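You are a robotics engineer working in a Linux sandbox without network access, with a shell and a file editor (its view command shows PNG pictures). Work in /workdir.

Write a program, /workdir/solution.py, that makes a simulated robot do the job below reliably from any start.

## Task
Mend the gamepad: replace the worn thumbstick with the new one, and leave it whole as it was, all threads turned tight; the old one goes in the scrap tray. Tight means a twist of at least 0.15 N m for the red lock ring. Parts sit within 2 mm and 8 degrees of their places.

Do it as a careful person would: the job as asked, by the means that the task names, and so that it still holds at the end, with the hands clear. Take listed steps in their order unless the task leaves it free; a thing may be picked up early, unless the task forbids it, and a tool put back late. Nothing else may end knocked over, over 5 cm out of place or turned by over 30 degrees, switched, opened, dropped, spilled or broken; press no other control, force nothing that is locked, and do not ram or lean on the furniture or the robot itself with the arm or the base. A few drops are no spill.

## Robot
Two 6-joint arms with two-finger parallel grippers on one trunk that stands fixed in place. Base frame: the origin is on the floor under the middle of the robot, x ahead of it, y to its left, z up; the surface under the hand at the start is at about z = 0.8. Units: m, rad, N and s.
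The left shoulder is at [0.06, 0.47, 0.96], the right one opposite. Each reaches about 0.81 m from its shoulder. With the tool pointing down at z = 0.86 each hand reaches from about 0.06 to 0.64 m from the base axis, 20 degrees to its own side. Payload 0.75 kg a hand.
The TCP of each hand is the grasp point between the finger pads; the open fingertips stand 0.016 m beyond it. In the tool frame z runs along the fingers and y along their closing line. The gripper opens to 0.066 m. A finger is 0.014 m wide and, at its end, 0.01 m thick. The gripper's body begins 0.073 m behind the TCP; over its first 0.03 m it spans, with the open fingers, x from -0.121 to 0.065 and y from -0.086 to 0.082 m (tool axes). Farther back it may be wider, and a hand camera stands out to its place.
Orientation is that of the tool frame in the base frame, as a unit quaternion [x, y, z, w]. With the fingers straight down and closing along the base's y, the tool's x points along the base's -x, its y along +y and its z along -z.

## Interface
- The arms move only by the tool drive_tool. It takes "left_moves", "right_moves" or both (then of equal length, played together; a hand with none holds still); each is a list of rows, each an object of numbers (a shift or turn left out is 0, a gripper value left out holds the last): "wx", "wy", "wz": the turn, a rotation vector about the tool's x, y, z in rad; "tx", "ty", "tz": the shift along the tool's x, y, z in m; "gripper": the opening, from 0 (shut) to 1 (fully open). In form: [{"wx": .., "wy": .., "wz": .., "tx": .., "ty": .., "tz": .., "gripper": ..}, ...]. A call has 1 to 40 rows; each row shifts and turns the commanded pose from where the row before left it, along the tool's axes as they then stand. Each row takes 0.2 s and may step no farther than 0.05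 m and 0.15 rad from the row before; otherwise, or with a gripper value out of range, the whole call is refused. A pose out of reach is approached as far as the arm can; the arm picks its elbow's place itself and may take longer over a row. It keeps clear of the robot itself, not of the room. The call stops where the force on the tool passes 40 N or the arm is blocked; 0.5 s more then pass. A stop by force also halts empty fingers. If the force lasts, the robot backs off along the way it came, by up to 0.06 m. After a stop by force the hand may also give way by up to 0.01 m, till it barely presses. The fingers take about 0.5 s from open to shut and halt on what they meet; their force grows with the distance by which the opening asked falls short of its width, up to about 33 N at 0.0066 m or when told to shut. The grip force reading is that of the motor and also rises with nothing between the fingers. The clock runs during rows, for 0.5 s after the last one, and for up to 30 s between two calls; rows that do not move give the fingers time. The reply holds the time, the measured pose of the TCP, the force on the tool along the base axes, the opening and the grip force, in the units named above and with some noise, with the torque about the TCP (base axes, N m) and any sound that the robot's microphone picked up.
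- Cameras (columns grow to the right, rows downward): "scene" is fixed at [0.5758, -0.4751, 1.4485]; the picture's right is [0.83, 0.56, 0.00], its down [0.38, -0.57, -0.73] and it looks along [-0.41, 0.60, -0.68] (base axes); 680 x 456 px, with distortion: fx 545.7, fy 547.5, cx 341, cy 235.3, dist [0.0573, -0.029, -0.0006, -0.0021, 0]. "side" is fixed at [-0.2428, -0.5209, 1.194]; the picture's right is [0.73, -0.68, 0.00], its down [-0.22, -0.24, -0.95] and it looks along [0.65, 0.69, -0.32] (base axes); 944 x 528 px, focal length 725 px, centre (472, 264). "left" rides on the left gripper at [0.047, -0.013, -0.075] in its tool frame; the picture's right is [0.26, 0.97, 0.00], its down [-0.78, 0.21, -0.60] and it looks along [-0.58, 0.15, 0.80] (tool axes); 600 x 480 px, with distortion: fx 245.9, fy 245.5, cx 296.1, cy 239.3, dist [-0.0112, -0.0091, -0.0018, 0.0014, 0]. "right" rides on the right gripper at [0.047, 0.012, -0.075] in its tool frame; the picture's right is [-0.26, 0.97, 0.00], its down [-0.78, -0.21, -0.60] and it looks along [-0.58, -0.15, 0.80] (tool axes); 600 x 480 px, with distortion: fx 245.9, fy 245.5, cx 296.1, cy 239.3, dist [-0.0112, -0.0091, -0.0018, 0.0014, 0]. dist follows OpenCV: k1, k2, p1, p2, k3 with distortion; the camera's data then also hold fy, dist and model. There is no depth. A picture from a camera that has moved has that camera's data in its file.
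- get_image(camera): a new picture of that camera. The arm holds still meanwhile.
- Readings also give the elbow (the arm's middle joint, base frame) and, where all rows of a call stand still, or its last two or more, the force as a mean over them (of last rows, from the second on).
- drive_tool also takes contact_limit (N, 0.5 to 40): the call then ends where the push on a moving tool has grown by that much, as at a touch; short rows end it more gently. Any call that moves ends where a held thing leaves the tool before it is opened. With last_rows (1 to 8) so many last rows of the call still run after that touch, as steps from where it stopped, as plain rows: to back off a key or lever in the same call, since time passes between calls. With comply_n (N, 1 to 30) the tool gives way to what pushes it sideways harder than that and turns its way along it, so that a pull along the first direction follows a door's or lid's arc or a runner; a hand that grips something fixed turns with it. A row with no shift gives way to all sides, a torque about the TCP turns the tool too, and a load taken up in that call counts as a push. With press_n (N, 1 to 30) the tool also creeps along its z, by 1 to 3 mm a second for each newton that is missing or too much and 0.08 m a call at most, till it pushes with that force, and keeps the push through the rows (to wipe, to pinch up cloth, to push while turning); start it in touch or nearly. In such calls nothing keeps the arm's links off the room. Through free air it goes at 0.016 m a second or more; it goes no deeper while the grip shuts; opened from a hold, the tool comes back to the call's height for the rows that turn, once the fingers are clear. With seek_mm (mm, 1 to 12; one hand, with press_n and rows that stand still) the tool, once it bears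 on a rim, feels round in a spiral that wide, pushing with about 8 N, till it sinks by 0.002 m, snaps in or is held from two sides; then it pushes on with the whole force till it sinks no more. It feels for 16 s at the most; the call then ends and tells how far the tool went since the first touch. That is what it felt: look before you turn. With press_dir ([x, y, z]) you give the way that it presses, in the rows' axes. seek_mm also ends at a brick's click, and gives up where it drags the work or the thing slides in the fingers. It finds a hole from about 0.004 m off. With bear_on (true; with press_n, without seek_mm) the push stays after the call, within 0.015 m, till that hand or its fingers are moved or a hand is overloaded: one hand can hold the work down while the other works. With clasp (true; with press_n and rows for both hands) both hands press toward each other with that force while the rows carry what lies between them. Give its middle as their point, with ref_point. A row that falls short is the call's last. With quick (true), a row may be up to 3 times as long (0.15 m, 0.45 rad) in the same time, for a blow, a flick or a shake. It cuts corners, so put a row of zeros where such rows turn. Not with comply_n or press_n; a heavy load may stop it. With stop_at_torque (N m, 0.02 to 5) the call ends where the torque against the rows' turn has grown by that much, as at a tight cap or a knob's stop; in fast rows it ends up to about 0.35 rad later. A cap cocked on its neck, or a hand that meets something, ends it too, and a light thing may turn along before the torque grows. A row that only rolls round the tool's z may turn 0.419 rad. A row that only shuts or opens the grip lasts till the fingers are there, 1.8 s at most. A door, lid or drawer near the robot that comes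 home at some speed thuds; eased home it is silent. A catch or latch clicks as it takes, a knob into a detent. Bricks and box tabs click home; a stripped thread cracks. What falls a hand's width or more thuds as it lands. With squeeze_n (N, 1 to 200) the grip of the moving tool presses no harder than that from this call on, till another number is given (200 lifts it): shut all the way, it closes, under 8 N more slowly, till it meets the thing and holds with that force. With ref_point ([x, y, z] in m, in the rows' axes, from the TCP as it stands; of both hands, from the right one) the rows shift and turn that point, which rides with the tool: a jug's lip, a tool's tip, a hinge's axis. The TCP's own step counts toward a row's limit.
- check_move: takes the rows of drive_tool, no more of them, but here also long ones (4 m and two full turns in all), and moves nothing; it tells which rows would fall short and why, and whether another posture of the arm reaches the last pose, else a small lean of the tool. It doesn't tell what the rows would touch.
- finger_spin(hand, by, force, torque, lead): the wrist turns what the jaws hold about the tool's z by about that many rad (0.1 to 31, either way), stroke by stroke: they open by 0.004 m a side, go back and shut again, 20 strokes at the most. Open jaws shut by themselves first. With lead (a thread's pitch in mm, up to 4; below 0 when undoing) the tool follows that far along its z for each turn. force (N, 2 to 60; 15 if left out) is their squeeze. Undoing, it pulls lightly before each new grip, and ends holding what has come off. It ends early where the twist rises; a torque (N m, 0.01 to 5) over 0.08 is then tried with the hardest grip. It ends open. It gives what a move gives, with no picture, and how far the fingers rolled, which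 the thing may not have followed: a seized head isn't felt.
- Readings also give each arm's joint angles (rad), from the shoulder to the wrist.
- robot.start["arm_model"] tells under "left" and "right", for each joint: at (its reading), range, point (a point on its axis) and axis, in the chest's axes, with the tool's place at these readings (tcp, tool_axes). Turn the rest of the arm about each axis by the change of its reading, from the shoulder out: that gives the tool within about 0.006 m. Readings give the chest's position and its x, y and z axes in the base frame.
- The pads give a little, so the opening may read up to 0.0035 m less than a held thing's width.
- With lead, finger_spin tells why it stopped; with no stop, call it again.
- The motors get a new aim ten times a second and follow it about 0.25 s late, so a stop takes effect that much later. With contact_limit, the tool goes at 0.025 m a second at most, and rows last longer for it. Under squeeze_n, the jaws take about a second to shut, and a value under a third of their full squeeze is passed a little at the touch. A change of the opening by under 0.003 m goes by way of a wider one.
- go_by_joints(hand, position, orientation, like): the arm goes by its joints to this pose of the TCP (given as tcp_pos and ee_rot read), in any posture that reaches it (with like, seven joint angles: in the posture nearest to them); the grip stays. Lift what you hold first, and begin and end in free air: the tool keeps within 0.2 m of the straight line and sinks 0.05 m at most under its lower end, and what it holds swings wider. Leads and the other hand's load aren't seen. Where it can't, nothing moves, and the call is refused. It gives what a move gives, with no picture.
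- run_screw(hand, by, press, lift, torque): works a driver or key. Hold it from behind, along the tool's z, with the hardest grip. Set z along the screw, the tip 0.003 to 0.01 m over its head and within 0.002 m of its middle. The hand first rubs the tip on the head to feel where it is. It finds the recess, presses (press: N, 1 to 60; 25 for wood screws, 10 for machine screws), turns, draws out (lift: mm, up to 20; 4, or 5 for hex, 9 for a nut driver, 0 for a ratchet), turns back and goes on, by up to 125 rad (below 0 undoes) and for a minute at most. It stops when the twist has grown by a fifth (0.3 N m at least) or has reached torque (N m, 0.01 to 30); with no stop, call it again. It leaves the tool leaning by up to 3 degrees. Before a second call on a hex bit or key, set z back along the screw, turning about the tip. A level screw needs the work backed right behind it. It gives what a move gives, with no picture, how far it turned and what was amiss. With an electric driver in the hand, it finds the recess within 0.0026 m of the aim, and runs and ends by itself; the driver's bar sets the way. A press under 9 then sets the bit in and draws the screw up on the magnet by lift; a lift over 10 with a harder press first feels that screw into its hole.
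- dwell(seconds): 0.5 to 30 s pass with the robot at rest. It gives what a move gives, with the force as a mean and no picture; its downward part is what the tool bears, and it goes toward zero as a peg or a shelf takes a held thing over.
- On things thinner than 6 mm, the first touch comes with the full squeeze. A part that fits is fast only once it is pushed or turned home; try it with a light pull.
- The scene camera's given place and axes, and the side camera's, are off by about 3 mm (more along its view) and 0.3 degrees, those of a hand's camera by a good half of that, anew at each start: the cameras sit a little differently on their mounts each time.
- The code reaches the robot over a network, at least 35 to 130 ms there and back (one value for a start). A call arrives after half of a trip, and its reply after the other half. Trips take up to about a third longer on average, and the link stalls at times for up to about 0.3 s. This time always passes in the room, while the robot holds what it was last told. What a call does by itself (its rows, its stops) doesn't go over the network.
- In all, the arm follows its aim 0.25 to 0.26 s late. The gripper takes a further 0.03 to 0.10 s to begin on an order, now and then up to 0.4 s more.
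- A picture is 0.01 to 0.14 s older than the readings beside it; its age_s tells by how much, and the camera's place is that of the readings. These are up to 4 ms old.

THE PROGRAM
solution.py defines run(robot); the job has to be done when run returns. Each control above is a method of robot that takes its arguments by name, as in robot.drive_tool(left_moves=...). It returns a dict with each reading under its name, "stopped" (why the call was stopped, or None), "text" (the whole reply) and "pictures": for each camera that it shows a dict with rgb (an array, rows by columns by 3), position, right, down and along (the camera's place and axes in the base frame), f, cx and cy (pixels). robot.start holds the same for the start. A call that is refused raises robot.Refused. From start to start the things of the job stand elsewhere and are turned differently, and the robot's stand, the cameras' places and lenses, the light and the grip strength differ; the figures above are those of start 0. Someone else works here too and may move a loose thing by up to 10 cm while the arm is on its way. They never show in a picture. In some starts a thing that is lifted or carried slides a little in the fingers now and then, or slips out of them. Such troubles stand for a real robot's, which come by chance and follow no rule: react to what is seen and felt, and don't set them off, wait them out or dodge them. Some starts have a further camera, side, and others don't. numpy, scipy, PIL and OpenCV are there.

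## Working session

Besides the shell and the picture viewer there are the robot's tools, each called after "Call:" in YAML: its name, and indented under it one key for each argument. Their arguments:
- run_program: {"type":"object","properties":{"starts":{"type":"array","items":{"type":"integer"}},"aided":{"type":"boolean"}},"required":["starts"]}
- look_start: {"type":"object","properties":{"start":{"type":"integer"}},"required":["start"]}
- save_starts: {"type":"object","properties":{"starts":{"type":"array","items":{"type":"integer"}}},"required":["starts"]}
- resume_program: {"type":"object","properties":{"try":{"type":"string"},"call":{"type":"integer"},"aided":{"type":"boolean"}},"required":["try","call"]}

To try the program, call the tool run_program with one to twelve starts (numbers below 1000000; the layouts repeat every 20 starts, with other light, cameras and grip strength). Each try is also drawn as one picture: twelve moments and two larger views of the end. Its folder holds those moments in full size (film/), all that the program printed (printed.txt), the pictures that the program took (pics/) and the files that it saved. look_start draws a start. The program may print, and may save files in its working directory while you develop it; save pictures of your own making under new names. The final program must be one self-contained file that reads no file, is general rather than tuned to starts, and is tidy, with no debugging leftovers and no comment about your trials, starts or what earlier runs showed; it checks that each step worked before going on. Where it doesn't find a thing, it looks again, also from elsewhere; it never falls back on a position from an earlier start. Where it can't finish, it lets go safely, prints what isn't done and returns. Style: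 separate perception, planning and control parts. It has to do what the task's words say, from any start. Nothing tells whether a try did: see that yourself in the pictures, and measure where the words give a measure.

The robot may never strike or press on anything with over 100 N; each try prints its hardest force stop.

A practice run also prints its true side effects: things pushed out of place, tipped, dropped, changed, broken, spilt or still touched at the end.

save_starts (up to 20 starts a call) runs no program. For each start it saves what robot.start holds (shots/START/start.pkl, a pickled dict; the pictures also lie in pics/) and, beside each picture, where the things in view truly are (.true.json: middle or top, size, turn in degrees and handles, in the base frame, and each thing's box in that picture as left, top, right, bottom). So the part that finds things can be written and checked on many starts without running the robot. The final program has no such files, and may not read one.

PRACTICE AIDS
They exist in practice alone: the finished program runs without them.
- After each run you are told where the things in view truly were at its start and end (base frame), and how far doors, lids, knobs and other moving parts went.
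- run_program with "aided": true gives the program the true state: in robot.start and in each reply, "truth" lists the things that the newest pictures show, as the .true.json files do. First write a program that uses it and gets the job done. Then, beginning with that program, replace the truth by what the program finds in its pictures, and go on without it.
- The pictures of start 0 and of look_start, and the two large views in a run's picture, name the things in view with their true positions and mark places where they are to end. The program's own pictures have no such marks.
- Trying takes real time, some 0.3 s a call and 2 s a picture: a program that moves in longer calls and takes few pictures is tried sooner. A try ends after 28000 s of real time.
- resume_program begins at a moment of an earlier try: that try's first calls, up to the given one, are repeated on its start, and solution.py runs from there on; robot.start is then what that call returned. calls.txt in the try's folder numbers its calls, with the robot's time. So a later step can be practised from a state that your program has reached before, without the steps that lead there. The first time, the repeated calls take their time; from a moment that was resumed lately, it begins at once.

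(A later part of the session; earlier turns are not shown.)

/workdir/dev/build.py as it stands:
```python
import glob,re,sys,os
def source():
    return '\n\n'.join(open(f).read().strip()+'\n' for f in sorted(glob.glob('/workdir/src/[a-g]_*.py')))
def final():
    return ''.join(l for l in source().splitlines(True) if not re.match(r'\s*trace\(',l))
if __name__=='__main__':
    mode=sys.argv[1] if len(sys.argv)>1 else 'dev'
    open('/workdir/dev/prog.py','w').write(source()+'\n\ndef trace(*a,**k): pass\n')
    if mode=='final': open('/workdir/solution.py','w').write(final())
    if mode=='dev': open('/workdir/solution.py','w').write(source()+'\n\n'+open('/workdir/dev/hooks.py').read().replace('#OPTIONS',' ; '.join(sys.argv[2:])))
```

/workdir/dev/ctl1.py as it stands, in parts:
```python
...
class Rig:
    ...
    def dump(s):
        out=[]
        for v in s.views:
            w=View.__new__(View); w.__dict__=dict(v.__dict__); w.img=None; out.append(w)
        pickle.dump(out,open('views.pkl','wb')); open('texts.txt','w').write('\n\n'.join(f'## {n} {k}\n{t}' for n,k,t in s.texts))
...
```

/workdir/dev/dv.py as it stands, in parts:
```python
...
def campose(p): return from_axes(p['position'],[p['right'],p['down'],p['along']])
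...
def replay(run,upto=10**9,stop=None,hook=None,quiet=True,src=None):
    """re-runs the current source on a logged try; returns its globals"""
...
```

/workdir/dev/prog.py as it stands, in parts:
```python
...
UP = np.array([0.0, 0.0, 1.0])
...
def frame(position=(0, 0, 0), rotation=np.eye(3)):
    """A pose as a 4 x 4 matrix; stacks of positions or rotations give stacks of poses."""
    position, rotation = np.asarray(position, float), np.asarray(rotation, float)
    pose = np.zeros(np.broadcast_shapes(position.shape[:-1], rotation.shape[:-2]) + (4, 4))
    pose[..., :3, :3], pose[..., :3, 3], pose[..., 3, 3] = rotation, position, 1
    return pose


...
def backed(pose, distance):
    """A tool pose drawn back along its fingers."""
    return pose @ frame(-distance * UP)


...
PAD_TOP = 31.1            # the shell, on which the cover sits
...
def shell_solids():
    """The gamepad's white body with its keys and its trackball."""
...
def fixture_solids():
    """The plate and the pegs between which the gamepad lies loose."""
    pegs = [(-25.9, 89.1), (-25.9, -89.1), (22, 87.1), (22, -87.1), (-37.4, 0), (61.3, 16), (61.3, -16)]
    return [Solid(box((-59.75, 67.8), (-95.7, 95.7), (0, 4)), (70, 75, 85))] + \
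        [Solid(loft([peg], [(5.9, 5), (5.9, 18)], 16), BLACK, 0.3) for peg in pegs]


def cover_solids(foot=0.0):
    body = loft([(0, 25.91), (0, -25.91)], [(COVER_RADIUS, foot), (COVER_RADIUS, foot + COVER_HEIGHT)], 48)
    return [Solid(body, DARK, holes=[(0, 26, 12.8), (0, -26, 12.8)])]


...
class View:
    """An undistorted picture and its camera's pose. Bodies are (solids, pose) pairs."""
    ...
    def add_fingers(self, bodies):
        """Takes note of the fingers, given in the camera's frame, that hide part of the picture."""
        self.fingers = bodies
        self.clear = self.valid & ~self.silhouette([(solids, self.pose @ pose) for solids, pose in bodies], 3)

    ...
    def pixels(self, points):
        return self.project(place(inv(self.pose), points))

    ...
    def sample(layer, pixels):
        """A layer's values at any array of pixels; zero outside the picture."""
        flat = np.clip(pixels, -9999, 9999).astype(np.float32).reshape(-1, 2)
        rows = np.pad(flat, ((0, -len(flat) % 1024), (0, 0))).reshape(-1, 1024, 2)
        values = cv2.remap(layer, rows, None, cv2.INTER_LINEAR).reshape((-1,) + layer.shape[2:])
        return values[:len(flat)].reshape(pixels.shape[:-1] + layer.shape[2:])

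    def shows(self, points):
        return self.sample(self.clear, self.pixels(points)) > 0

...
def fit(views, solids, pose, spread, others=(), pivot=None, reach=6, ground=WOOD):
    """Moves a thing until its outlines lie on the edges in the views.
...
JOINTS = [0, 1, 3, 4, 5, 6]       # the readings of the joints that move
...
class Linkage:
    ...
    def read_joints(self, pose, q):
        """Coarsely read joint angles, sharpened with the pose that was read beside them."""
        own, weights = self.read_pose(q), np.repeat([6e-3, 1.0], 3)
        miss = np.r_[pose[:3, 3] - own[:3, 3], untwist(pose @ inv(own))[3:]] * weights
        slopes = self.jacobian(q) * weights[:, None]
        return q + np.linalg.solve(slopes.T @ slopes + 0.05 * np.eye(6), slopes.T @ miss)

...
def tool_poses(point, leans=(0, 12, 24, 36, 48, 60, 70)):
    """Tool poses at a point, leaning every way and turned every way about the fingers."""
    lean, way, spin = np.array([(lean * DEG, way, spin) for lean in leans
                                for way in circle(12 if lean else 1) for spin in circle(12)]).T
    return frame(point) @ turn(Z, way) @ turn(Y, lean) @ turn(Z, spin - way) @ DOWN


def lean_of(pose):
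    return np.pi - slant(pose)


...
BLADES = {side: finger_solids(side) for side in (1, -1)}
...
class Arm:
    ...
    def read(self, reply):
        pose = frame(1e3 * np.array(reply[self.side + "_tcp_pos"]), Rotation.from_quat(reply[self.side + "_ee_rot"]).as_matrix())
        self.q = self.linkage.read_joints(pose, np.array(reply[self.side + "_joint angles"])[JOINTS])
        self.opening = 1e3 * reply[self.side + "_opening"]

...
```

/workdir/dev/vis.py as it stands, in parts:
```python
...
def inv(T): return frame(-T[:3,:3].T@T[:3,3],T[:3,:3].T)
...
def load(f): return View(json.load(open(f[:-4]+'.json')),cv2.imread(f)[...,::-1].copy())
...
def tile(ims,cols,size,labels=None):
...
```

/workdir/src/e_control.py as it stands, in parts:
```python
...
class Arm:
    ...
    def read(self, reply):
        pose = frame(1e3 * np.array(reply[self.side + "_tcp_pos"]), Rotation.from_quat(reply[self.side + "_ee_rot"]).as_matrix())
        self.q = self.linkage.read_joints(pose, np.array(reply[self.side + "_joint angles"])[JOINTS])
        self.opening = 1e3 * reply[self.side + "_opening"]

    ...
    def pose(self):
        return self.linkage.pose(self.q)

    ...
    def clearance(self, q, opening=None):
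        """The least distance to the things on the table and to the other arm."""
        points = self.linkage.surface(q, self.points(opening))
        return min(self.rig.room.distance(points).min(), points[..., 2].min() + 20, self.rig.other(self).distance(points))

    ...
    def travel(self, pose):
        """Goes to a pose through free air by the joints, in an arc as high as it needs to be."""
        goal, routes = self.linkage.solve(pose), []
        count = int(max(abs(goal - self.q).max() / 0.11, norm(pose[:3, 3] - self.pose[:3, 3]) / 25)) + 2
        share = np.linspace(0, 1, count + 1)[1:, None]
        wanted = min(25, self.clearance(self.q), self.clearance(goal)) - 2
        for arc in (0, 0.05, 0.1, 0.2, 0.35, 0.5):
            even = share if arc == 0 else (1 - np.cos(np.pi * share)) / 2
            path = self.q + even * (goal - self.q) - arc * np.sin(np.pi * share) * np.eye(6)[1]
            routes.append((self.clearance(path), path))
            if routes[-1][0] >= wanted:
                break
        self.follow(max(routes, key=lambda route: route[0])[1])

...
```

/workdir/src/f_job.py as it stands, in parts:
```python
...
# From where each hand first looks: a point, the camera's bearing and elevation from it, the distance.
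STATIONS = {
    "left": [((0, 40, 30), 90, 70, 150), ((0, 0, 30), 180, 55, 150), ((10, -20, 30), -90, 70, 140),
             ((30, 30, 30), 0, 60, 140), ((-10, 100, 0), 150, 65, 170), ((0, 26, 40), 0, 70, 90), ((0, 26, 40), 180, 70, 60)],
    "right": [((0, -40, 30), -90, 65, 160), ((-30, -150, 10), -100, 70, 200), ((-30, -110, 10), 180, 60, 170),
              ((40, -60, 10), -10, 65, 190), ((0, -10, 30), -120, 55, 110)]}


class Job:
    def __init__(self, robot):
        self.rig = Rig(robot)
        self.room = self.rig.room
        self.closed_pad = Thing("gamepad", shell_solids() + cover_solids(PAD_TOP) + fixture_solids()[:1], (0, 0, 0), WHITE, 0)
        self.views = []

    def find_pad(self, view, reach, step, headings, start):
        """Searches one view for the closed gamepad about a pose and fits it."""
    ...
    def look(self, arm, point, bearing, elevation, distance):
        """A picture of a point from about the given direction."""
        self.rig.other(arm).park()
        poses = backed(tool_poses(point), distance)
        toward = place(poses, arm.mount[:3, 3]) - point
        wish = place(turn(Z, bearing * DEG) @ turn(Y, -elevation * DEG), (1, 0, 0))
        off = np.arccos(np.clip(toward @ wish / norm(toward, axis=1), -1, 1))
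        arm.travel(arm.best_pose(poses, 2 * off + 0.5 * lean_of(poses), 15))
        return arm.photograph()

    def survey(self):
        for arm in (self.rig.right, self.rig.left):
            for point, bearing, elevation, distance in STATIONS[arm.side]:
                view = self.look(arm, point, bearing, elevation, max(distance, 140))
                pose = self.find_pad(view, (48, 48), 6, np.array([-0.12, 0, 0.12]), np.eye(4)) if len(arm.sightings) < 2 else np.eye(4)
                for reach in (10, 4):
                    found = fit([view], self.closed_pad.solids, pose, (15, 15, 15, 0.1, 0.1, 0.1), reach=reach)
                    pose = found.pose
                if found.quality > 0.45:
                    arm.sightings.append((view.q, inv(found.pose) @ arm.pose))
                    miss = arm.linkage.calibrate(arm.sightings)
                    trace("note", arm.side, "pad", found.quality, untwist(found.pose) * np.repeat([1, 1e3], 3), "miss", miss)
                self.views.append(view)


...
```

View /workdir/pics/m.png

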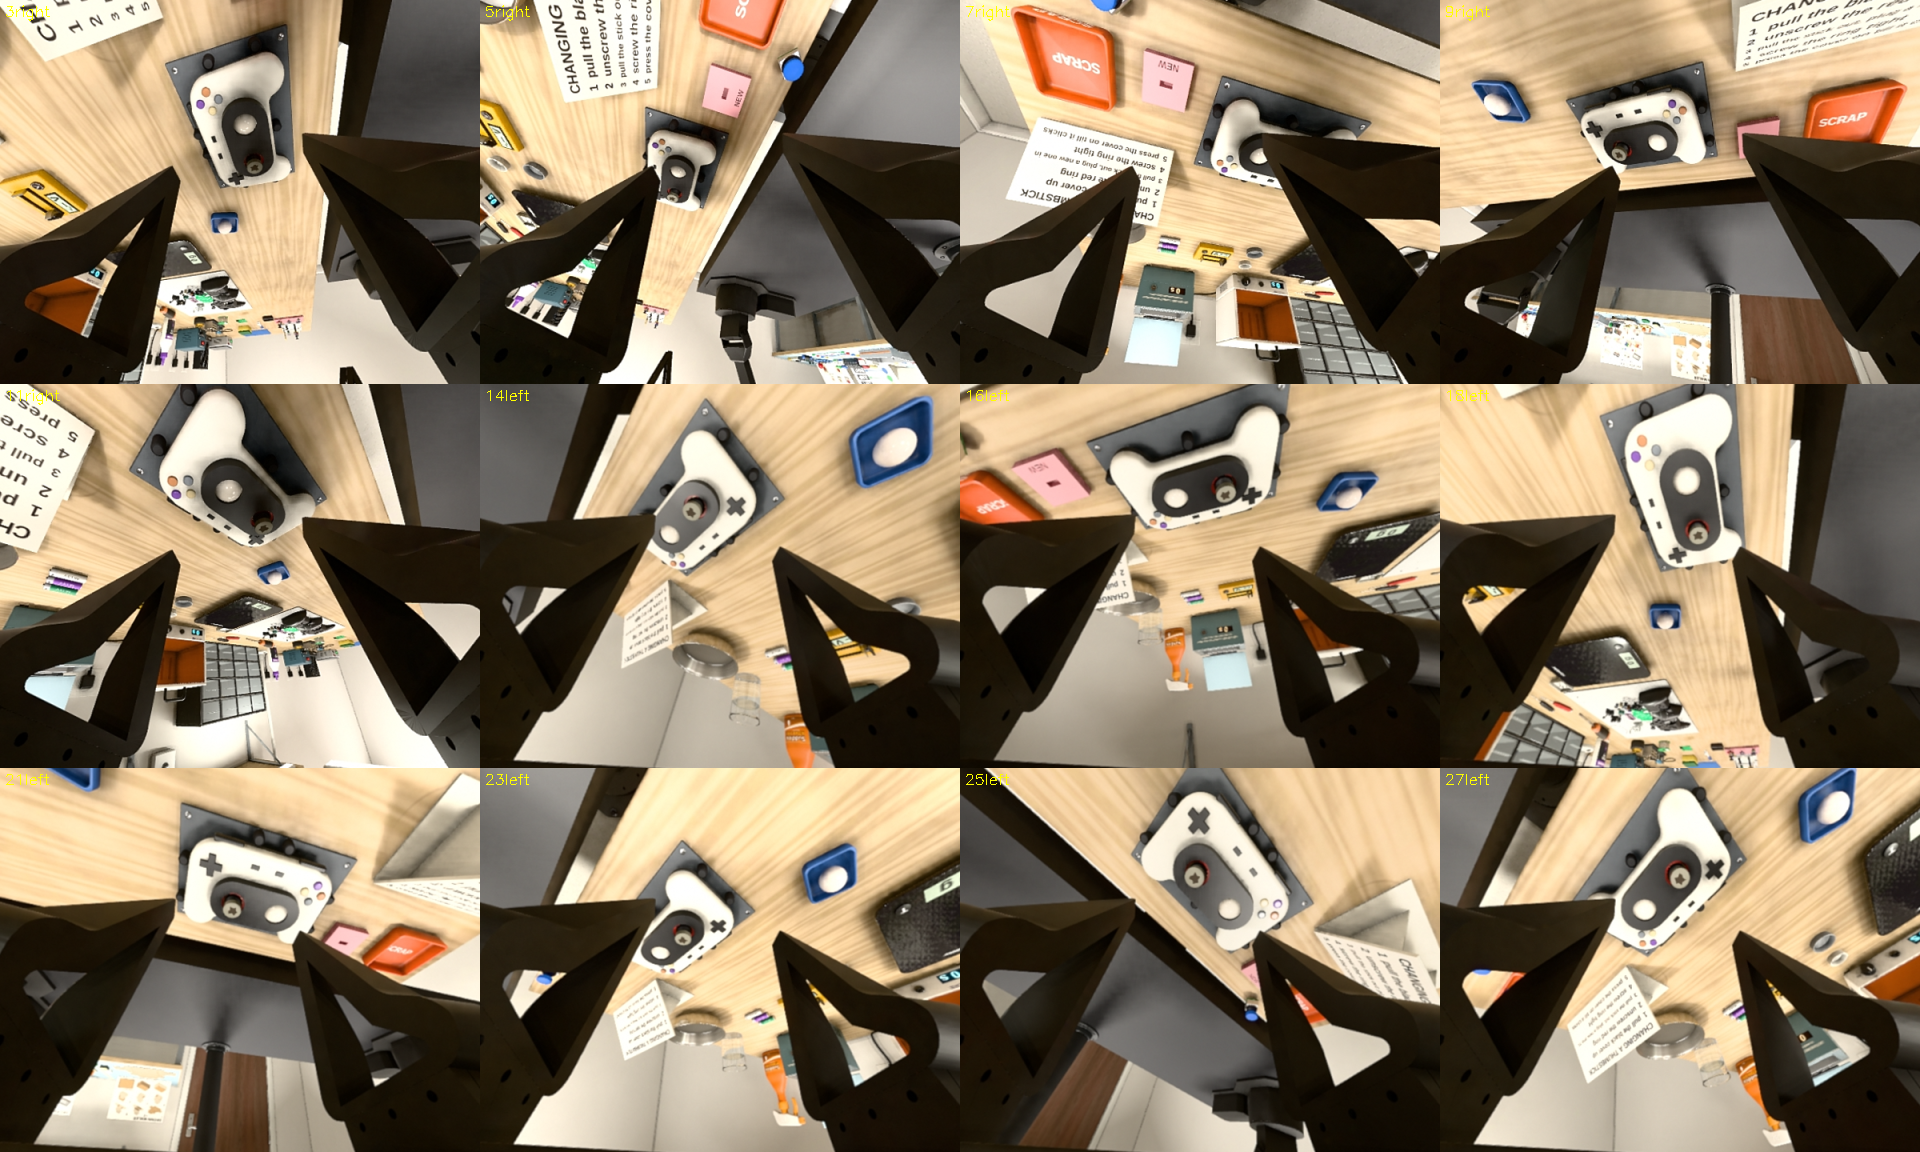

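```bash
cd /workdir; python - <<'E'
s=open('src/f_job.py').read()
a=s.index('STATIONS = {'); b=s.index('class Job:')
s=s[:a]+'''STATIONS = {
    "left": [((0, 80, 0), 90, 70, 230), ((0, 40, 0), 180, 70, 270), ((30, 40, 0), 0, 75, 270), ((10, -30, 0), -90, 70, 190)],
    "right": [((0, -40, 0), -120, 60, 190), ((0, -150, 0), 180, 70, 270), ((0, -170, 0), -90, 75, 240), ((0, -130, 0), 0, 75, 270)]}


'''+s[b:]
s=s.replace('''        poses = backed(tool_poses(point), distance)
''','''        extra = np.repeat([0, 30, 60, 100], len(tool_poses(point)))
        poses = np.tile(tool_poses(point), (4, 1, 1)) @ frame(-(distance + extra)[:, None] * UP)
''').replace("2 * off + 0.5 * lean_of(poses), 15","2 * off + 0.5 * lean_of(poses) + extra / 60, 15").replace("max(distance, 140)","distance")
open('src/f_job.py','w').write(s)
s=open('src/e_control.py').read()
s=s.replace(".max() / 0.11, norm(pose[:3, 3] - self.pose[:3, 3]) / 25)) + 2",".max() / 0.125, norm(pose[:3, 3] - self.pose[:3, 3]) / 35)) + 2")
open('src/e_control.py','w').write(s)
E
python dev/build.py dev
```

```text
(no output)
```

Call:
run_program:
  starts: [2,9,15,16]
  aided: true

```text
start 2: the program ran to its end; ended at 43 s after 18 calls; force stops 0; side effects: none; picture: runs/024_start2/film.png
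truly, at the start (base frame, m): new thumbstick middle [0.326, -0.065, 0.81], turned 124.0 degrees; red lock ring middle [0.313, 0.121, 0.835], turned -90.0 degrees; black oval cover middle [0.313, 0.095, 0.837], turned -90.0 degrees; worn thumbstick middle [0.313, 0.121, 0.836], turned -90.0 degrees; pad scrap top [0.282, -0.153, 0.804], turned -90.0 degrees; repair card middle [0.396, -0.115, 0.85], turned -92.0 degrees; spare part block middle [0.275, -0.057, 0.806], turned -90.0 degrees; scrap tray middle [0.282, -0.153, 0.811], turned -90.0 degrees; white trackball middle [0.346, 0.311, 0.818], turned -64.0 degrees; white gamepad middle [0.317, 0.095, 0.826], turned -90.0 degrees; blue parts tray middle [0.346, 0.311, 0.808], turned -64.0 degrees; steel parts dish middle [0.55, -0.13, 0.821], turned -90.0 degrees; kitchen scale tare button middle [0.514, 0.335, 0.819], slid to -0.0 (shut 0.0, open 0.002); white battery cell middle [0.629, 0.0, 0.807], turned -90.0 degrees; grey resin ball cup middle [0.62, 0.22, 0.806], turned -90.0 degrees; kitchen scale middle [0.6, 0.39, 0.809], turned -90.0 degrees
truly, at the end (base frame, m): new thumbstick middle [0.326, -0.065, 0.81], turned 124.0 degrees; red lock ring middle [0.313, 0.121, 0.835], turned -90.0 degrees; black oval cover middle [0.313, 0.095, 0.837], turned -90.0 degrees; worn thumbstick middle [0.313, 0.121, 0.836], turned -90.0 degrees; pad scrap top [0.282, -0.153, 0.804], turned -90.0 degrees; white gamepad middle [0.317, 0.095, 0.826], turned -90.0 degrees; spare part block middle [0.275, -0.057, 0.806], turned -90.0 degrees; repair card middle [0.396, -0.115, 0.85], turned -92.0 degrees; scrap tray middle [0.282, -0.153, 0.811], turned -90.0 degrees; white trackball middle [0.346, 0.311, 0.818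], turned -64.0 degrees; blue parts tray middle [0.346, 0.311, 0.808], turned -64.0 degrees; steel parts dish middle [0.55, -0.13, 0.821], turned -90.0 degrees; white battery cell middle [0.629, 0.0, 0.807], turned -90.0 degrees; cell tester key middle [0.638, 0.092, 0.818], slid to -0.0 (shut 0.0, open 0.002); purple battery cell middle [0.659, 0.0, 0.807], turned -90.0 degrees; kitchen scale tare button middle [0.514, 0.335, 0.819], slid to -0.0 (shut 0.0, open 0.002)
truly, parts that move: kitchen scale tare button slides from 0 (shut) to 2 (open) mm: -0 at the start, -0 to -0 on the way, -0 at the end; cell tester key slides from 0 (shut) to 2 (open) mm: -0 at the start, -0 to -0 on the way, -0 at the end; sprung contact slides from 0 (shut) to 5 (open) mm: -0 at the start, -0 to -0 on the way, -0 at the end
calls 18 pics 8 real 56 cpu 12 sim 43.2

start 9: the program ran to its end; ended at 49 s after 18 calls; force stops 0; side effects: none; picture: runs/024_start9/film.png
truly, at the start (base frame, m): new thumbstick middle [0.384, 0.223, 0.82], turned 54.0 degrees; red lock ring middle [0.363, 0.121, 0.835], turned -90.0 degrees; black oval cover middle [0.363, 0.095, 0.837], turned -90.0 degrees; worn thumbstick middle [0.363, 0.121, 0.836], turned -90.0 degrees; pad scrap top [0.332, -0.153, 0.804], turned -90.0 degrees; spare part block middle [0.325, -0.057, 0.806], turned -90.0 degrees; repair card middle [0.445, -0.109, 0.85], turned -86.0 degrees; scrap tray middle [0.332, -0.153, 0.811], turned -90.0 degrees; white gamepad middle [0.367, 0.095, 0.826], turned -90.0 degrees; white trackball middle [0.362, 0.292, 0.818], turned -102.0 degrees; blue parts tray middle [0.362, 0.292, 0.808], turned -102.0 degrees; steel parts dish middle [0.6, -0.13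, 0.821], turned -90.0 degrees; kitchen scale tare button middle [0.564, 0.335, 0.819], slid to -0.0 (shut 0.0, open 0.002); white battery cell middle [0.679, 0.0, 0.807], turned -90.0 degrees; grey resin ball cup middle [0.67, 0.22, 0.806], turned -90.0 degrees; kitchen scale middle [0.65, 0.39, 0.809], turned -90.0 degrees
truly, at the end (base frame, m): new thumbstick middle [0.384, 0.223, 0.82], turned 54.0 degrees; red lock ring middle [0.363, 0.121, 0.835], turned -90.0 degrees; black oval cover middle [0.363, 0.095, 0.837], turned -90.0 degrees; worn thumbstick middle [0.363, 0.121, 0.836], turned -90.0 degrees; pad scrap top [0.332, -0.153, 0.804], turned -90.0 degrees; white gamepad middle [0.367, 0.095, 0.826], turned -90.0 degrees; spare part block middle [0.325, -0.057, 0.806], turned -90.0 degrees; repair card middle [0.445, -0.109, 0.85], turned -86.0 degrees; white trackball middle [0.362, 0.292, 0.818], turned -102.0 degrees; scrap tray middle [0.332, -0.153, 0.811], turned -90.0 degrees; blue parts tray middle [0.362, 0.292, 0.808], turned -102.0 degrees; steel parts dish middle [0.6, -0.13, 0.821], turned -90.0 degrees; cell tester key middle [0.688, 0.092, 0.818], slid to -0.0 (shut 0.0, open 0.002); white battery cell middle [0.679, 0.0, 0.807], turned -90.0 degrees; kitchen scale tare button middle [0.564, 0.335, 0.819], slid to -0.0 (shut 0.0, open 0.002); grey resin ball cup middle [0.67, 0.22, 0.806], turned -90.0 degrees
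truly, parts that move: kitchen scale tare button slides from 0 (shut) to 2 (open) mm: -0 at the start, -0 to -0 on the way, -0 at the end; cell tester key slides from 0 (shut) to 2 (open) mm: -0 at the start, -0 to -0 on the way, -0 at the end; sprung contact slides from 0 (shut) to 5 (open) mm: -0 at the start, -0 to -0 on the way, -0 at the end
calls 18 pics 8 real 64 cpu 12 sim 49.3

start 15: the program ran to its end; ended at 45 s after 18 calls; force stops 0; side effects: none; picture: runs/024_start15/film.png
truly, at the start (base frame, m): new thumbstick middle [0.424, 0.042, 0.82], turned 56.0 degrees; red lock ring middle [0.313, 0.121, 0.835], turned -90.0 degrees; black oval cover middle [0.313, 0.095, 0.837], turned -90.0 degrees; worn thumbstick middle [0.313, 0.121, 0.836], turned -90.0 degrees; pad scrap top [0.282, -0.153, 0.804], turned -90.0 degrees; spare part block middle [0.275, -0.057, 0.806], turned -90.0 degrees; repair card middle [0.402, -0.125, 0.85], turned -91.0 degrees; scrap tray middle [0.282, -0.153, 0.811], turned -90.0 degrees; white gamepad middle [0.317, 0.095, 0.826], turned -90.0 degrees; white trackball middle [0.39, 0.24, 0.818], turned -108.0 degrees; blue parts tray middle [0.39, 0.24, 0.808], turned -108.0 degrees; kitchen scale tare button middle [0.514, 0.335, 0.819], slid to -0.0 (shut 0.0, open 0.002); steel parts dish middle [0.55, -0.13, 0.821], turned -90.0 degrees; grey resin ball cup middle [0.62, 0.22, 0.806], turned -90.0 degrees
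truly, at the end (base frame, m): new thumbstick middle [0.424, 0.042, 0.82], turned 56.0 degrees; red lock ring middle [0.313, 0.121, 0.835], turned -90.0 degrees; black oval cover middle [0.313, 0.095, 0.837], turned -90.0 degrees; worn thumbstick middle [0.313, 0.121, 0.836], turned -90.0 degrees; pad scrap top [0.282, -0.153, 0.804], turned -90.0 degrees; white gamepad middle [0.317, 0.095, 0.826], turned -90.0 degrees; spare part block middle [0.275, -0.057, 0.806], turned -90.0 degrees; repair card middle [0.402, -0.125, 0.85], turned -91.0 degrees; scrap tray middle [0.282, -0.153, 0.811], turned -90.0 degrees; white trackball middle [0.39, 0.24, 0.818], turned -108.0 degrees; blue parts tray middle [0.39, 0.24, 0.808], turned -108.0 degrees; steel parts dish middle [0.55, -0.13, 0.821], turned -90.0 degrees; white battery cell middle [0.629, 0.0, 0.807], turned -90.0 degrees; cell tester key middle [0.638, 0.092, 0.818], slid to -0.0 (shut 0.0, open 0.002); purple battery cell middle [0.659, 0.0, 0.807], turned -90.0 degrees; cell tester middle [0.66, 0.12, 0.814], turned -90.0 degrees
truly, parts that move: kitchen scale tare button slides from 0 (shut) to 2 (open) mm: -0 at the start, -0 to -0 on the way, -0 at the end; cell tester key slides from 0 (shut) to 2 (open) mm: -0 at the start, -0 to -0 on the way, -0 at the end; sprung contact slides from 0 (shut) to 5 (open) mm: -0 at the start, -0 to -0 on the way, -0 at the end
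calls 18 pics 8 real 63 cpu 12 sim 45.3

start 16: the program ran to its end; ended at 51 s after 19 calls; force stops 0; side effects: none; picture: runs/024_start16/film.png
truly, at the start (base frame, m): new thumbstick middle [0.361, -0.042, 0.81], turned -23.0 degrees; red lock ring middle [0.413, 0.171, 0.835], turned -90.0 degrees; black oval cover middle [0.413, 0.145, 0.837], turned -90.0 degrees; worn thumbstick middle [0.413, 0.171, 0.836], turned -90.0 degrees; pad scrap top [0.382, -0.105, 0.804], turned -89.0 degrees; scrap tray middle [0.382, -0.105, 0.811], turned -89.0 degrees; spare part block middle [0.391, -0.003, 0.806], turned -111.0 degrees; repair card middle [0.499, -0.065, 0.85], turned -89.0 degrees; white gamepad middle [0.417, 0.145, 0.826], turned -90.0 degrees; white trackball middle [0.541, 0.245, 0.818], turned -119.0 degrees; blue parts tray middle [0.541, 0.245, 0.808], turned -119.0 degrees; kitchen scale tare button middle [0.614, 0.385, 0.819], slid to -0.0 (shut 0.0, open 0.002); steel parts dish middle [0.65, -0.08, 0.821], turned -90.0 degrees; kitchen scale middle [0.7, 0.44, 0.809], turned -90.0 degrees; grey resin ball cup middle [0.72, 0.27, 0.806], turned -90.0 degrees
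truly, at the end (base frame, m): new thumbstick middle [0.361, -0.042, 0.81], turned -23.0 degrees; red lock ring middle [0.413, 0.171, 0.835], turned -90.0 degrees; black oval cover middle [0.413, 0.145, 0.837], turned -90.0 degrees; worn thumbstick middle [0.413, 0.171, 0.836], turned -90.0 degrees; pad scrap top [0.382, -0.105, 0.804], turned -89.0 degrees; white gamepad middle [0.417, 0.145, 0.826], turned -90.0 degrees; spare part block middle [0.391, -0.003, 0.806], turned -111.0 degrees; repair card middle [0.499, -0.065, 0.85], turned -89.0 degrees; scrap tray middle [0.382, -0.105, 0.811], turned -89.0 degrees; white trackball middle [0.541, 0.245, 0.818], turned -119.0 degrees; blue parts tray middle [0.541, 0.245, 0.808], turned -119.0 degrees; steel parts dish middle [0.65, -0.08, 0.821], turned -90.0 degrees; white battery cell middle [0.729, 0.05, 0.807], turned -90.0 degrees; cell tester key middle [0.738, 0.142, 0.818], slid to -0.0 (shut 0.0, open 0.002); purple battery cell middle [0.759, 0.05, 0.807], turned -90.0 degrees; kitchen scale tare button middle [0.614, 0.385, 0.819], slid to -0.0 (shut 0.0, open 0.002)
truly, parts that move: kitchen scale tare button slides from 0 (shut) to 2 (open) mm: -0 at the start, -0 to -0 on the way, -0 at the end; cell tester key slides from 0 (shut) to 2 (open) mm: -0 at the start, -0 to -0 on the way, -0 at the end; sprung contact slides from 0 (shut) to 5 (open) mm: -0 at the start, -0 to -0 on the way, -0 at the end
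calls 19 pics 8 real 67 cpu 11 sim 50.5
```

Call:
run_program:
  starts: [17,19,8,1]
  aided: true

```text
start 17: the program ran to its end; ended at 43 s after 18 calls; force stops 0; side effects: none; picture: runs/025_start17/film.png
truly, at the start (base frame, m): new thumbstick middle [0.415, -0.062, 0.82], turned 47.0 degrees; red lock ring middle [0.313, 0.021, 0.835], turned -90.0 degrees; black oval cover middle [0.313, -0.005, 0.837], turned -90.0 degrees; worn thumbstick middle [0.313, 0.021, 0.836], turned -90.0 degrees; pad scrap top [0.282, -0.253, 0.804], turned -90.0 degrees; white trackball middle [0.353, 0.219, 0.818], turned -110.0 degrees; white gamepad middle [0.317, -0.005, 0.826], turned -90.0 degrees; blue parts tray middle [0.353, 0.219, 0.808], turned -110.0 degrees; repair card middle [0.404, -0.214, 0.85], turned -93.0 degrees; spare part block middle [0.275, -0.157, 0.806], turned -90.0 degrees; scrap tray middle [0.282, -0.253, 0.811], turned -90.0 degrees; kitchen scale tare button middle [0.514, 0.235, 0.819], slid to -0.0 (shut 0.0, open 0.002); steel parts dish middle [0.55, -0.23, 0.821], turned -90.0 degrees; grey resin ball cup middle [0.62, 0.12, 0.806], turned -90.0 degrees; kitchen scale middle [0.6, 0.29, 0.809], turned -90.0 degrees; cell tester key middle [0.638, -0.008, 0.818], slid to -0.0 (shut 0.0, open 0.002)
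truly, at the end (base frame, m): new thumbstick middle [0.415, -0.062, 0.82], turned 47.0 degrees; red lock ring middle [0.313, 0.021, 0.835], turned -90.0 degrees; black oval cover middle [0.313, -0.005, 0.837], turned -90.0 degrees; worn thumbstick middle [0.313, 0.021, 0.836], turned -90.0 degrees; pad scrap top [0.282, -0.253, 0.804], turned -90.0 degrees; white gamepad middle [0.317, -0.005, 0.826], turned -90.0 degrees; spare part block middle [0.275, -0.157, 0.806], turned -90.0 degrees; repair card middle [0.404, -0.214, 0.85], turned -93.0 degrees; scrap tray middle [0.282, -0.253, 0.811], turned -90.0 degrees; white trackball middle [0.353, 0.219, 0.818], turned -110.0 degrees; blue parts tray middle [0.353, 0.219, 0.808], turned -110.0 degrees; steel parts dish middle [0.55, -0.23, 0.821], turned -90.0 degrees; kitchen scale tare button middle [0.514, 0.235, 0.819], slid to -0.0 (shut 0.0, open 0.002); cell tester key middle [0.638, -0.008, 0.818], slid to -0.0 (shut 0.0, open 0.002); white battery cell middle [0.629, -0.1, 0.807], turned -90.0 degrees; grey resin ball cup middle [0.62, 0.12, 0.806], turned -90.0 degrees
truly, parts that move: kitchen scale tare button slides from 0 (shut) to 2 (open) mm: -0 at the start, -0 to -0 on the way, -0 at the end; cell tester key slides from 0 (shut) to 2 (open) mm: -0 at the start, -0 to -0 on the way, -0 at the end; left rear paddle slides from 0 (shut) to 1 (open) mm: -0 at the start, -0 to -0 on the way, -0 at the end; sprung contact slides from 0 (shut) to 5 (open) mm: -0 at the start, -0 to -0 on the way, -0 at the end
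calls 18 pics 8 real 59 cpu 10 sim 42.9

start 19: the program ran to its end; ended at 41 s after 18 calls; force stops 0; side effects: none; picture: runs/025_start19/film.png
truly, at the start (base frame, m): new thumbstick middle [0.271, -0.006, 0.816], turned -167.0 degrees; red lock ring middle [0.313, 0.121, 0.835], turned -90.0 degrees; black oval cover middle [0.313, 0.095, 0.837], turned -90.0 degrees; worn thumbstick middle [0.313, 0.121, 0.836], turned -90.0 degrees; pad scrap top [0.282, -0.153, 0.804], turned -90.0 degrees; repair card middle [0.404, -0.127, 0.85], turned -93.0 degrees; white trackball middle [0.444, 0.209, 0.818], turned -96.0 degrees; blue parts tray middle [0.444, 0.209, 0.808], turned -96.0 degrees; spare part block middle [0.261, -0.048, 0.806], turned -95.0 degrees; scrap tray middle [0.282, -0.153, 0.811], turned -90.0 degrees; white gamepad middle [0.317, 0.095, 0.826], turned -90.0 degrees; kitchen scale tare button middle [0.514, 0.335, 0.819], slid to -0.0 (shut 0.0, open 0.002); steel parts dish middle [0.55, -0.13, 0.821], turned -90.0 degrees; grey resin ball cup middle [0.62, 0.22, 0.806], turned -90.0 degrees; kitchen scale middle [0.6, 0.39, 0.809], turned -90.0 degrees; sprung contact middle [0.669, 0.145, 0.824], slid to -0.0 (shut 0.0, open 0.005)
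truly, at the end (base frame, m): new thumbstick middle [0.271, -0.006, 0.816], turned -167.0 degrees; red lock ring middle [0.313, 0.121, 0.835], turned -90.0 degrees; black oval cover middle [0.313, 0.095, 0.837], turned -90.0 degrees; worn thumbstick middle [0.313, 0.121, 0.836], turned -90.0 degrees; pad scrap top [0.282, -0.153, 0.804], turned -90.0 degrees; white gamepad middle [0.317, 0.095, 0.826], turned -90.0 degrees; spare part block middle [0.261, -0.048, 0.806], turned -95.0 degrees; repair card middle [0.404, -0.127, 0.85], turned -93.0 degrees; scrap tray middle [0.282, -0.153, 0.811], turned -90.0 degrees; white trackball middle [0.444, 0.209, 0.818], turned -96.0 degrees; blue parts tray middle [0.444, 0.209, 0.808], turned -96.0 degrees; steel parts dish middle [0.55, -0.13, 0.821], turned -90.0 degrees; white battery cell middle [0.629, 0.0, 0.807], turned -90.0 degrees; cell tester key middle [0.638, 0.092, 0.818], slid to -0.0 (shut 0.0, open 0.002); purple battery cell middle [0.659, 0.0, 0.807], turned -90.0 degrees; kitchen scale tare button middle [0.514, 0.335, 0.819], slid to -0.0 (shut 0.0, open 0.002)
truly, parts that move: kitchen scale tare button slides from 0 (shut) to 2 (open) mm: -0 at the start, -0 to -0 on the way, -0 at the end; sprung contact slides from 0 (shut) to 5 (open) mm: -0 at the start, -0 to -0 on the way, -0 at the end; cell tester key slides from 0 (shut) to 2 (open) mm: -0 at the start, -0 to -0 on the way, -0 at the end
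calls 18 pics 8 real 56 cpu 9 sim 41.0

start 8: the program ran to its end; ended at 48 s after 18 calls; force stops 0; side effects: none; picture: runs/025_start8/film.png
truly, at the start (base frame, m): new thumbstick middle [0.255, -0.1, 0.825], turned -80.0 degrees; red lock ring middle [0.313, 0.071, 0.835], turned -90.0 degrees; black oval cover middle [0.313, 0.045, 0.837], turned -90.0 degrees; worn thumbstick middle [0.313, 0.071, 0.836], turned -90.0 degrees; pad scrap top [0.282, -0.203, 0.804], turned -90.0 degrees; repair card middle [0.404, -0.16, 0.85], turned -90.0 degrees; white trackball middle [0.361, 0.188, 0.818], turned -103.0 degrees; scrap tray middle [0.282, -0.203, 0.811], turned -90.0 degrees; blue parts tray middle [0.361, 0.188, 0.808], turned -103.0 degrees; white gamepad middle [0.317, 0.045, 0.826], turned -90.0 degrees; spare part block middle [0.255, -0.1, 0.806], turned -80.0 degrees; steel parts dish middle [0.55, -0.18, 0.821], turned -90.0 degrees; kitchen scale tare button middle [0.514, 0.285, 0.819], slid to -0.0 (shut 0.0, open 0.002); grey resin ball cup middle [0.62, 0.17, 0.806], turned -90.0 degrees; cell tester key middle [0.638, 0.042, 0.818], slid to -0.0 (shut 0.0, open 0.002); white battery cell middle [0.629, -0.05, 0.807], turned -90.0 degrees
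truly, at the end (base frame, m): new thumbstick middle [0.255, -0.1, 0.825], turned -80.0 degrees; red lock ring middle [0.313, 0.071, 0.835], turned -90.0 degrees; black oval cover middle [0.313, 0.045, 0.837], turned -90.0 degrees; worn thumbstick middle [0.313, 0.071, 0.836], turned -90.0 degrees; pad scrap top [0.282, -0.203, 0.804], turned -90.0 degrees; white gamepad middle [0.317, 0.045, 0.826], turned -90.0 degrees; spare part block middle [0.255, -0.1, 0.806], turned -80.0 degrees; repair card middle [0.404, -0.16, 0.85], turned -90.0 degrees; white trackball middle [0.361, 0.188, 0.818], turned -103.0 degrees; blue parts tray middle [0.361, 0.188, 0.808], turned -103.0 degrees; scrap tray middle [0.282, -0.203, 0.811], turned -90.0 degrees; steel parts dish middle [0.55, -0.18, 0.821], turned -90.0 degrees; cell tester key middle [0.638, 0.042, 0.818], slid to -0.0 (shut 0.0, open 0.002); white battery cell middle [0.629, -0.05, 0.807], turned -90.0 degrees; kitchen scale tare button middle [0.514, 0.285, 0.819], slid to -0.0 (shut 0.0, open 0.002); grey resin ball cup middle [0.62, 0.17, 0.806], turned -90.0 degrees
truly, parts that move: kitchen scale tare button slides from 0 (shut) to 2 (open) mm: -0 at the start, -0 to -0 on the way, -0 at the end; cell tester key slides from 0 (shut) to 2 (open) mm: -0 at the start, -0 to -0 on the way, -0 at the end; left rear paddle slides from 0 (shut) to 1 (open) mm: -0 at the start, -0 to -0 on the way, -0 at the end; sprung contact slides from 0 (shut) to 5 (open) mm: -0 at the start, -0 to -0 on the way, -0 at the end
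calls 18 pics 8 real 61 cpu 10 sim 47.9

start 1: the program ran to its end; ended at 41 s after 18 calls; force stops 0; side effects: none; picture: runs/025_start1/film.png
truly, at the start (base frame, m): new thumbstick middle [0.22, -0.003, 0.82], turned -125.0 degrees; red lock ring middle [0.313, 0.121, 0.835], turned -90.0 degrees; black oval cover middle [0.313, 0.095, 0.837], turned -90.0 degrees; worn thumbstick middle [0.313, 0.121, 0.836], turned -90.0 degrees; pad scrap top [0.282, -0.153, 0.804], turned -90.0 degrees; spare part block middle [0.275, -0.057, 0.806], turned -90.0 degrees; repair card middle [0.404, -0.109, 0.85], turned -84.0 degrees; scrap tray middle [0.282, -0.153, 0.811], turned -90.0 degrees; white gamepad middle [0.317, 0.095, 0.826], turned -90.0 degrees; white trackball middle [0.333, 0.306, 0.818], turned -95.0 degrees; blue parts tray middle [0.333, 0.306, 0.808], turned -95.0 degrees; kitchen scale tare button middle [0.514, 0.335, 0.819], slid to -0.0 (shut 0.0, open 0.002); steel parts dish middle [0.55, -0.13, 0.821], turned -90.0 degrees; grey resin ball cup middle [0.62, 0.22, 0.806], turned -90.0 degrees; cell tester key middle [0.638, 0.092, 0.818], slid to -0.0 (shut 0.0, open 0.002); white battery cell middle [0.629, 0.0, 0.807], turned -90.0 degrees
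truly, at the end (base frame, m): new thumbstick middle [0.22, -0.003, 0.82], turned -125.0 degrees; red lock ring middle [0.313, 0.121, 0.835], turned -90.0 degrees; black oval cover middle [0.313, 0.095, 0.837], turned -90.0 degrees; worn thumbstick middle [0.313, 0.121, 0.836], turned -90.0 degrees; pad scrap top [0.282, -0.153, 0.804], turned -90.0 degrees; white gamepad middle [0.317, 0.095, 0.826], turned -90.0 degrees; spare part block middle [0.275, -0.057, 0.806], turned -90.0 degrees; repair card middle [0.404, -0.109, 0.85], turned -84.0 degrees; scrap tray middle [0.282, -0.153, 0.811], turned -90.0 degrees; white trackball middle [0.333, 0.306, 0.818], turned -95.0 degrees; blue parts tray middle [0.333, 0.306, 0.808], turned -95.0 degrees; steel parts dish middle [0.55, -0.13, 0.821], turned -90.0 degrees; white battery cell middle [0.629, 0.0, 0.807], turned -90.0 degrees; cell tester key middle [0.638, 0.092, 0.818], slid to -0.0 (shut 0.0, open 0.002); purple battery cell middle [0.659, 0.0, 0.807], turned -90.0 degrees; kitchen scale tare button middle [0.514, 0.335, 0.819], slid to -0.0 (shut 0.0, open 0.002)
truly, parts that move: kitchen scale tare button slides from 0 (shut) to 2 (open) mm: -0 at the start, -0 to -0 on the way, -0 at the end; cell tester key slides from 0 (shut) to 2 (open) mm: -0 at the start, -0 to -0 on the way, -0 at the end; sprung contact slides from 0 (shut) to 5 (open) mm: -0 at the start, -0 to -0 on the way, -0 at the end
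calls 18 pics 8 real 56 cpu 10 sim 40.7
```

```bash
cd /workdir; grep -h " pad " runs/02[45]*/trace.txt | cut -c1-90 | awk '{print $2,$4,$NF}' | tr '\n' ';'
```

```text
right 0.85 0.09;right 0.87 0.24;right 0.93 0.25;right 0.98 0.46;left 0.89 0.09;left 0.89 0.35;left 0.82 0.49;left 0.88 0.81;right 0.83 0.07;right 0.87 0.23;right 0.94 0.92;right 0.87 1.17;left 0.89 0.04;left 0.90 0.20;left 0.82 0.29;left 0.89 0.56;right 0.82 0.05;right 0.86 0.20;right 0.92 0.42;right 0.97 0.69;left 0.87 0.05;left 0.89 0.46;left 0.74 0.48;left 0.89 0.47;right 0.83 0.12;right 0.90 0.23;right 0.91 0.42;right 0.97 0.68;left 0.89 0.04;left 0.91 0.31;left 0.84 0.46;left 0.90 0.77;right 0.85 0.03;right 0.87 0.32;right 0.93 0.30;right 0.97 0.84;left 0.89 0.07;left 0.89 0.17;left 0.81 0.38;left 0.89 0.42;right 0.82 0.03;right 0.86 0.10;right 0.94 0.33;right 0.97 0.60;left 0.88 0.04;left 0.90 0.27;left 0.76 0.66;left 0.90 0.57;right 0.81 0.11;right 0.86 0.24;right 0.90 0.38;right 0.94 0.34;left 0.89 0.05;left 0.89 0.28;left 0.76 0.60;left 0.87 0.67;right 0.88 0.08;right 0.92 0.27;right 0.91 0.46;right 0.97 0.58;left 0.87 0.04;left 0.89 0.23;left 0.82 0.20;left 0.91 0.43;
```

```bash
cd /workdir/dev; cat > u2.py <<'E'
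from dv import *
import copy
D={}
for run in sorted(glob.glob('../runs/02[45]_*')):
    name=run.split('/')[-1]; i=int(name.split('start')[1]); g=replay(name); J=g['_J']; S=g['_L'].start; V=[]
    for arm in J.rig.arms:
        L=arm.linkage; print(name,arm.side[0],(L.errors/L.ERRORS).round(1))
        p=S['pictures'][arm.side]; q=L.read_joints(L.start_pose,np.array(S[arm.side+'_joint angles'])[JOINTS])
        v=View(p,L.pose(q)@arm.mount); v.add_fingers([(BLADES[s],inv(arm.mount)@frame((0,s*33,0))) for s in (1,-1)]); v.side=arm.side; V.append(v)
        for w in J.views:
            if w.side==arm.side:
                v=View.__new__(View); v.__dict__=dict(w.__dict__); v.pose=L.pose(w.q)@arm.mount; v.fingers=V[-1].fingers; V.append(v)
    pad=shell_solids()+cover_solids(PAD_TOP)+fixture_solids()[:1]
    for c in ('scene','side'):
        p=S['pictures'][c]; v=View(p,L.base@campose(p)); f=fit([v],pad,np.eye(4),(4,4,4,.005,.005,.005),pivot=v.pose,reach=10); v.pose=inv(f.pose)@v.pose; v.side=c; V.append(v)
    T={t['name']:t for t in S['truth']}; c=np.r_[T['black oval cover']['centre'][:2],.8]
    for t in T.values():
        if 'centre' in t: t['p']=(np.array(t['centre'])-c)*1e3
    D[i]=(V,T)
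pickle.dump(D,open('survey.pkl','wb'))
E
python u2.py
cat > u3.py <<'E'
from dv import *
D=pickle.load(open('survey.pkl','rb'))
W=np.array([(x,y,31.1) for x,y in [(-25,60),(-25,-60),(35,0),(35,25),(35,-25),(0,65),(0,-65),(-10,62),(-10,-62)]])
for i,(V,T) in D.items():
    out=[]
    for v in V:
        ok=v.shows(W); c=np.median(v.sample(v.rgb,v.pixels(W[ok])),0) if ok.any() else np.zeros(3)
        out.append(v.side[0]+str(c.astype(int)))
    print(i,*out)
E
python u3.py
```

```text
024_start15 l [ 0.3 -0.1 -1.  -1.2  1.2  0.1 -0.7 -0.2 -0.1  1.2  0.1 -0.3 -0.  -0.  -0.2  0.1  0.1 -0.  -0.1  0.2 -0.2]
024_start15 r [-0.8 -0.7 -0.2  0.2  0.1 -0.3  0.2 -0.6  0.1 -0.1 -0.7  0.1 -0.   1.2 -0.3 -0.5 -0.3  0.  -0.7  0.   0.1]
024_start16 l [ 0.4 -0.1 -0.4 -0.5  0.4 -0.3  0.5  0.2  0.1 -0.8  0.6 -0.8 -0.  -0.1 -0.4  0.1  0.   0.  -0.4 -0.1 -0.2]
024_start16 r [-0.4  0.5  0.7 -0.8 -0.8 -0.4  0.3  0.5  0.1 -1.   0.1  0.5  0.   0.1 -0.2 -0.6 -0.  -0.  -0.7  0.5 -0.1]
024_start2 l [-0.3  0.5 -0.4  0.4 -0.7  0.1 -0.2 -0.  -0.   0.4  0.1 -0.2 -0.   0.1  0.3 -0.   0.4  0.  -0.4  0.3 -0.3]
024_start2 r [-0.1  0.6  0.4 -0.3 -0.4 -0.1  0.4 -0.6  0.3 -0.8  0.3 -0.5 -0.   1.4 -0.2 -0.7 -0.5 -0.  -0.1 -0.4  0.2]
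024_start9 l [-0.   0.5  0.7 -0.5  0.9 -0.2 -0.   0.  -0.   0.1  0.3  0.9  0.   0.  -0.5  0.1 -0.1 -0.   0.1 -0.  -0.3]
024_start9 r [ 0.   0.9  1.  -0.7 -0.4 -0.1  0.7 -0.1 -0.1 -1.5  0.5  0.7 -0.   0.9 -1.  -0.5 -0.1  0.  -0.1  0.2 -0.3]
025_start1 l [ 0.7 -0.4  0.3  0.2 -0.2 -0.1 -0.4  0.1 -0.   0.3  0.5 -0.2  0.   0.1 -0.1 -0.5 -0.6  0.   0.1  0.1  0.4]
025_start1 r [ 0.6 -0.7  0.7 -0.   0.7  0.8  0.5  0.1 -0.1 -0.5  0.3  0.  -0.   0.3 -0.5 -0.1 -1.5 -0.  -0.2 -0.1  0.2]
025_start17 l [-0.3 -0.3 -0.7 -0.7  1.2  0.2  0.2  0.   0.1 -0.2 -0.4 -0.   0.  -0.2 -0.1  0.6  0.1  0.  -0.1  0.2  0. ]
025_start17 r [ 0.1 -0.2 -0.3 -0.3 -0.8  0.3  0.4  0.3 -0.3 -0.9  0.2 -0.2 -0.   0.7 -0.1 -0.7  0.3  0.  -0.3  0.5  0.2]
025_start19 l [ 0.7 -0.1 -0.9 -0.5  0.4 -0.2 -0.4 -0.3  0.   1.   0.3  1.3 -0.   0.2  0.1  0.3 -0.1  0.  -0.5  0.2 -0.3]
025_start19 r [-1.4 -0.5 -0.   0.4  0.3 -0.8 -0.1 -0.6 -0.1 -0.1 -0.8 -0.1  0.   1.5 -0.2 -0.5 -0.2 -0.   0.   0.2 -0.2]
025_start8 l [ 0.4  0.1 -0.   0.2 -0.3 -0.2 -0.2  0.1  0.  -0.2  0.1  0.1 -0.   0.1 -0.2 -0.   0.2 -0.  -0.1  0.2 -0.3]
025_start8 r [ 0.3  0.7 -0.  -0.6 -0.9  0.1  0.4 -0.2  0.  -1.  -0.2  0.2 -0.   0.9 -0.  -0.3  0.7  0.  -0.1  0.3 -0.2]
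15 l[180 175 161] l[244 241 226] l[218 214 200] l[246 242 227] l[218 214 199] r[166 159 148] r[164 156 146] r[202 193 181] r[221 212 200] r[229 218 207] s[158 129 106] s[117 111  99]
16 l[241 235 225] l[254 250 240] l[237 232 223] l[255 253 246] l[236 232 227] r[241 228 211] r[215 205 191] r[253 240 224] r[226 215 200] r[232 220 207] s[239 231 221] s[245 232 221]
2 l[229 224 214] l[255 255 254] l[238 232 223] l[246 240 230] l[233 228 217] r[222 215 201] r[180 173 160] r[203 197 184] r[241 234 219] r[248 240 224] s[217 213 199] s[198 197 186]
9 l[253 248 230] l[255 255 249] l[255 255 255] l[255 255 255] l[255 255 246] r[233 249 243] r[213 226 221] r[240 253 249] r[244 255 253] r[252 255 255] s[237 252 248] s[232 230 209]
1 l[170 174 168] l[246 252 245] l[250 254 249] l[222 228 223] l[219 225 219] r[138 136 127] r[138 135 128] r[140 138 128] r[180 176 166] r[188 184 173] s[176 171 161] s[138 134 121]
17 l[161 157 150] l[222 219 213] l[237 233 225] l[242 237 230] l[232 227 219] r[184 180 170] r[196 192 181] r[208 204 192] r[243 239 227] r[255 255 250] s[172 171 163] s[140 139 130]
19 l[216 216 215] l[254 255 255] l[246 244 242] l[242 240 239] l[228 226 227] r[179 180 175] r[142 141 138] r[184 184 180] r[218 220 215] r[236 237 231] s[181 180 176] s[181 180 175]
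8 l[203 191 177] l[252 239 228] l[255 252 238] l[255 255 255] l[255 255 241] r[171 148 132] r[203 178 160] r[202 176 158] r[201 175 157] r[255 229 208] s[180 174 165] s[204 195 181]
```

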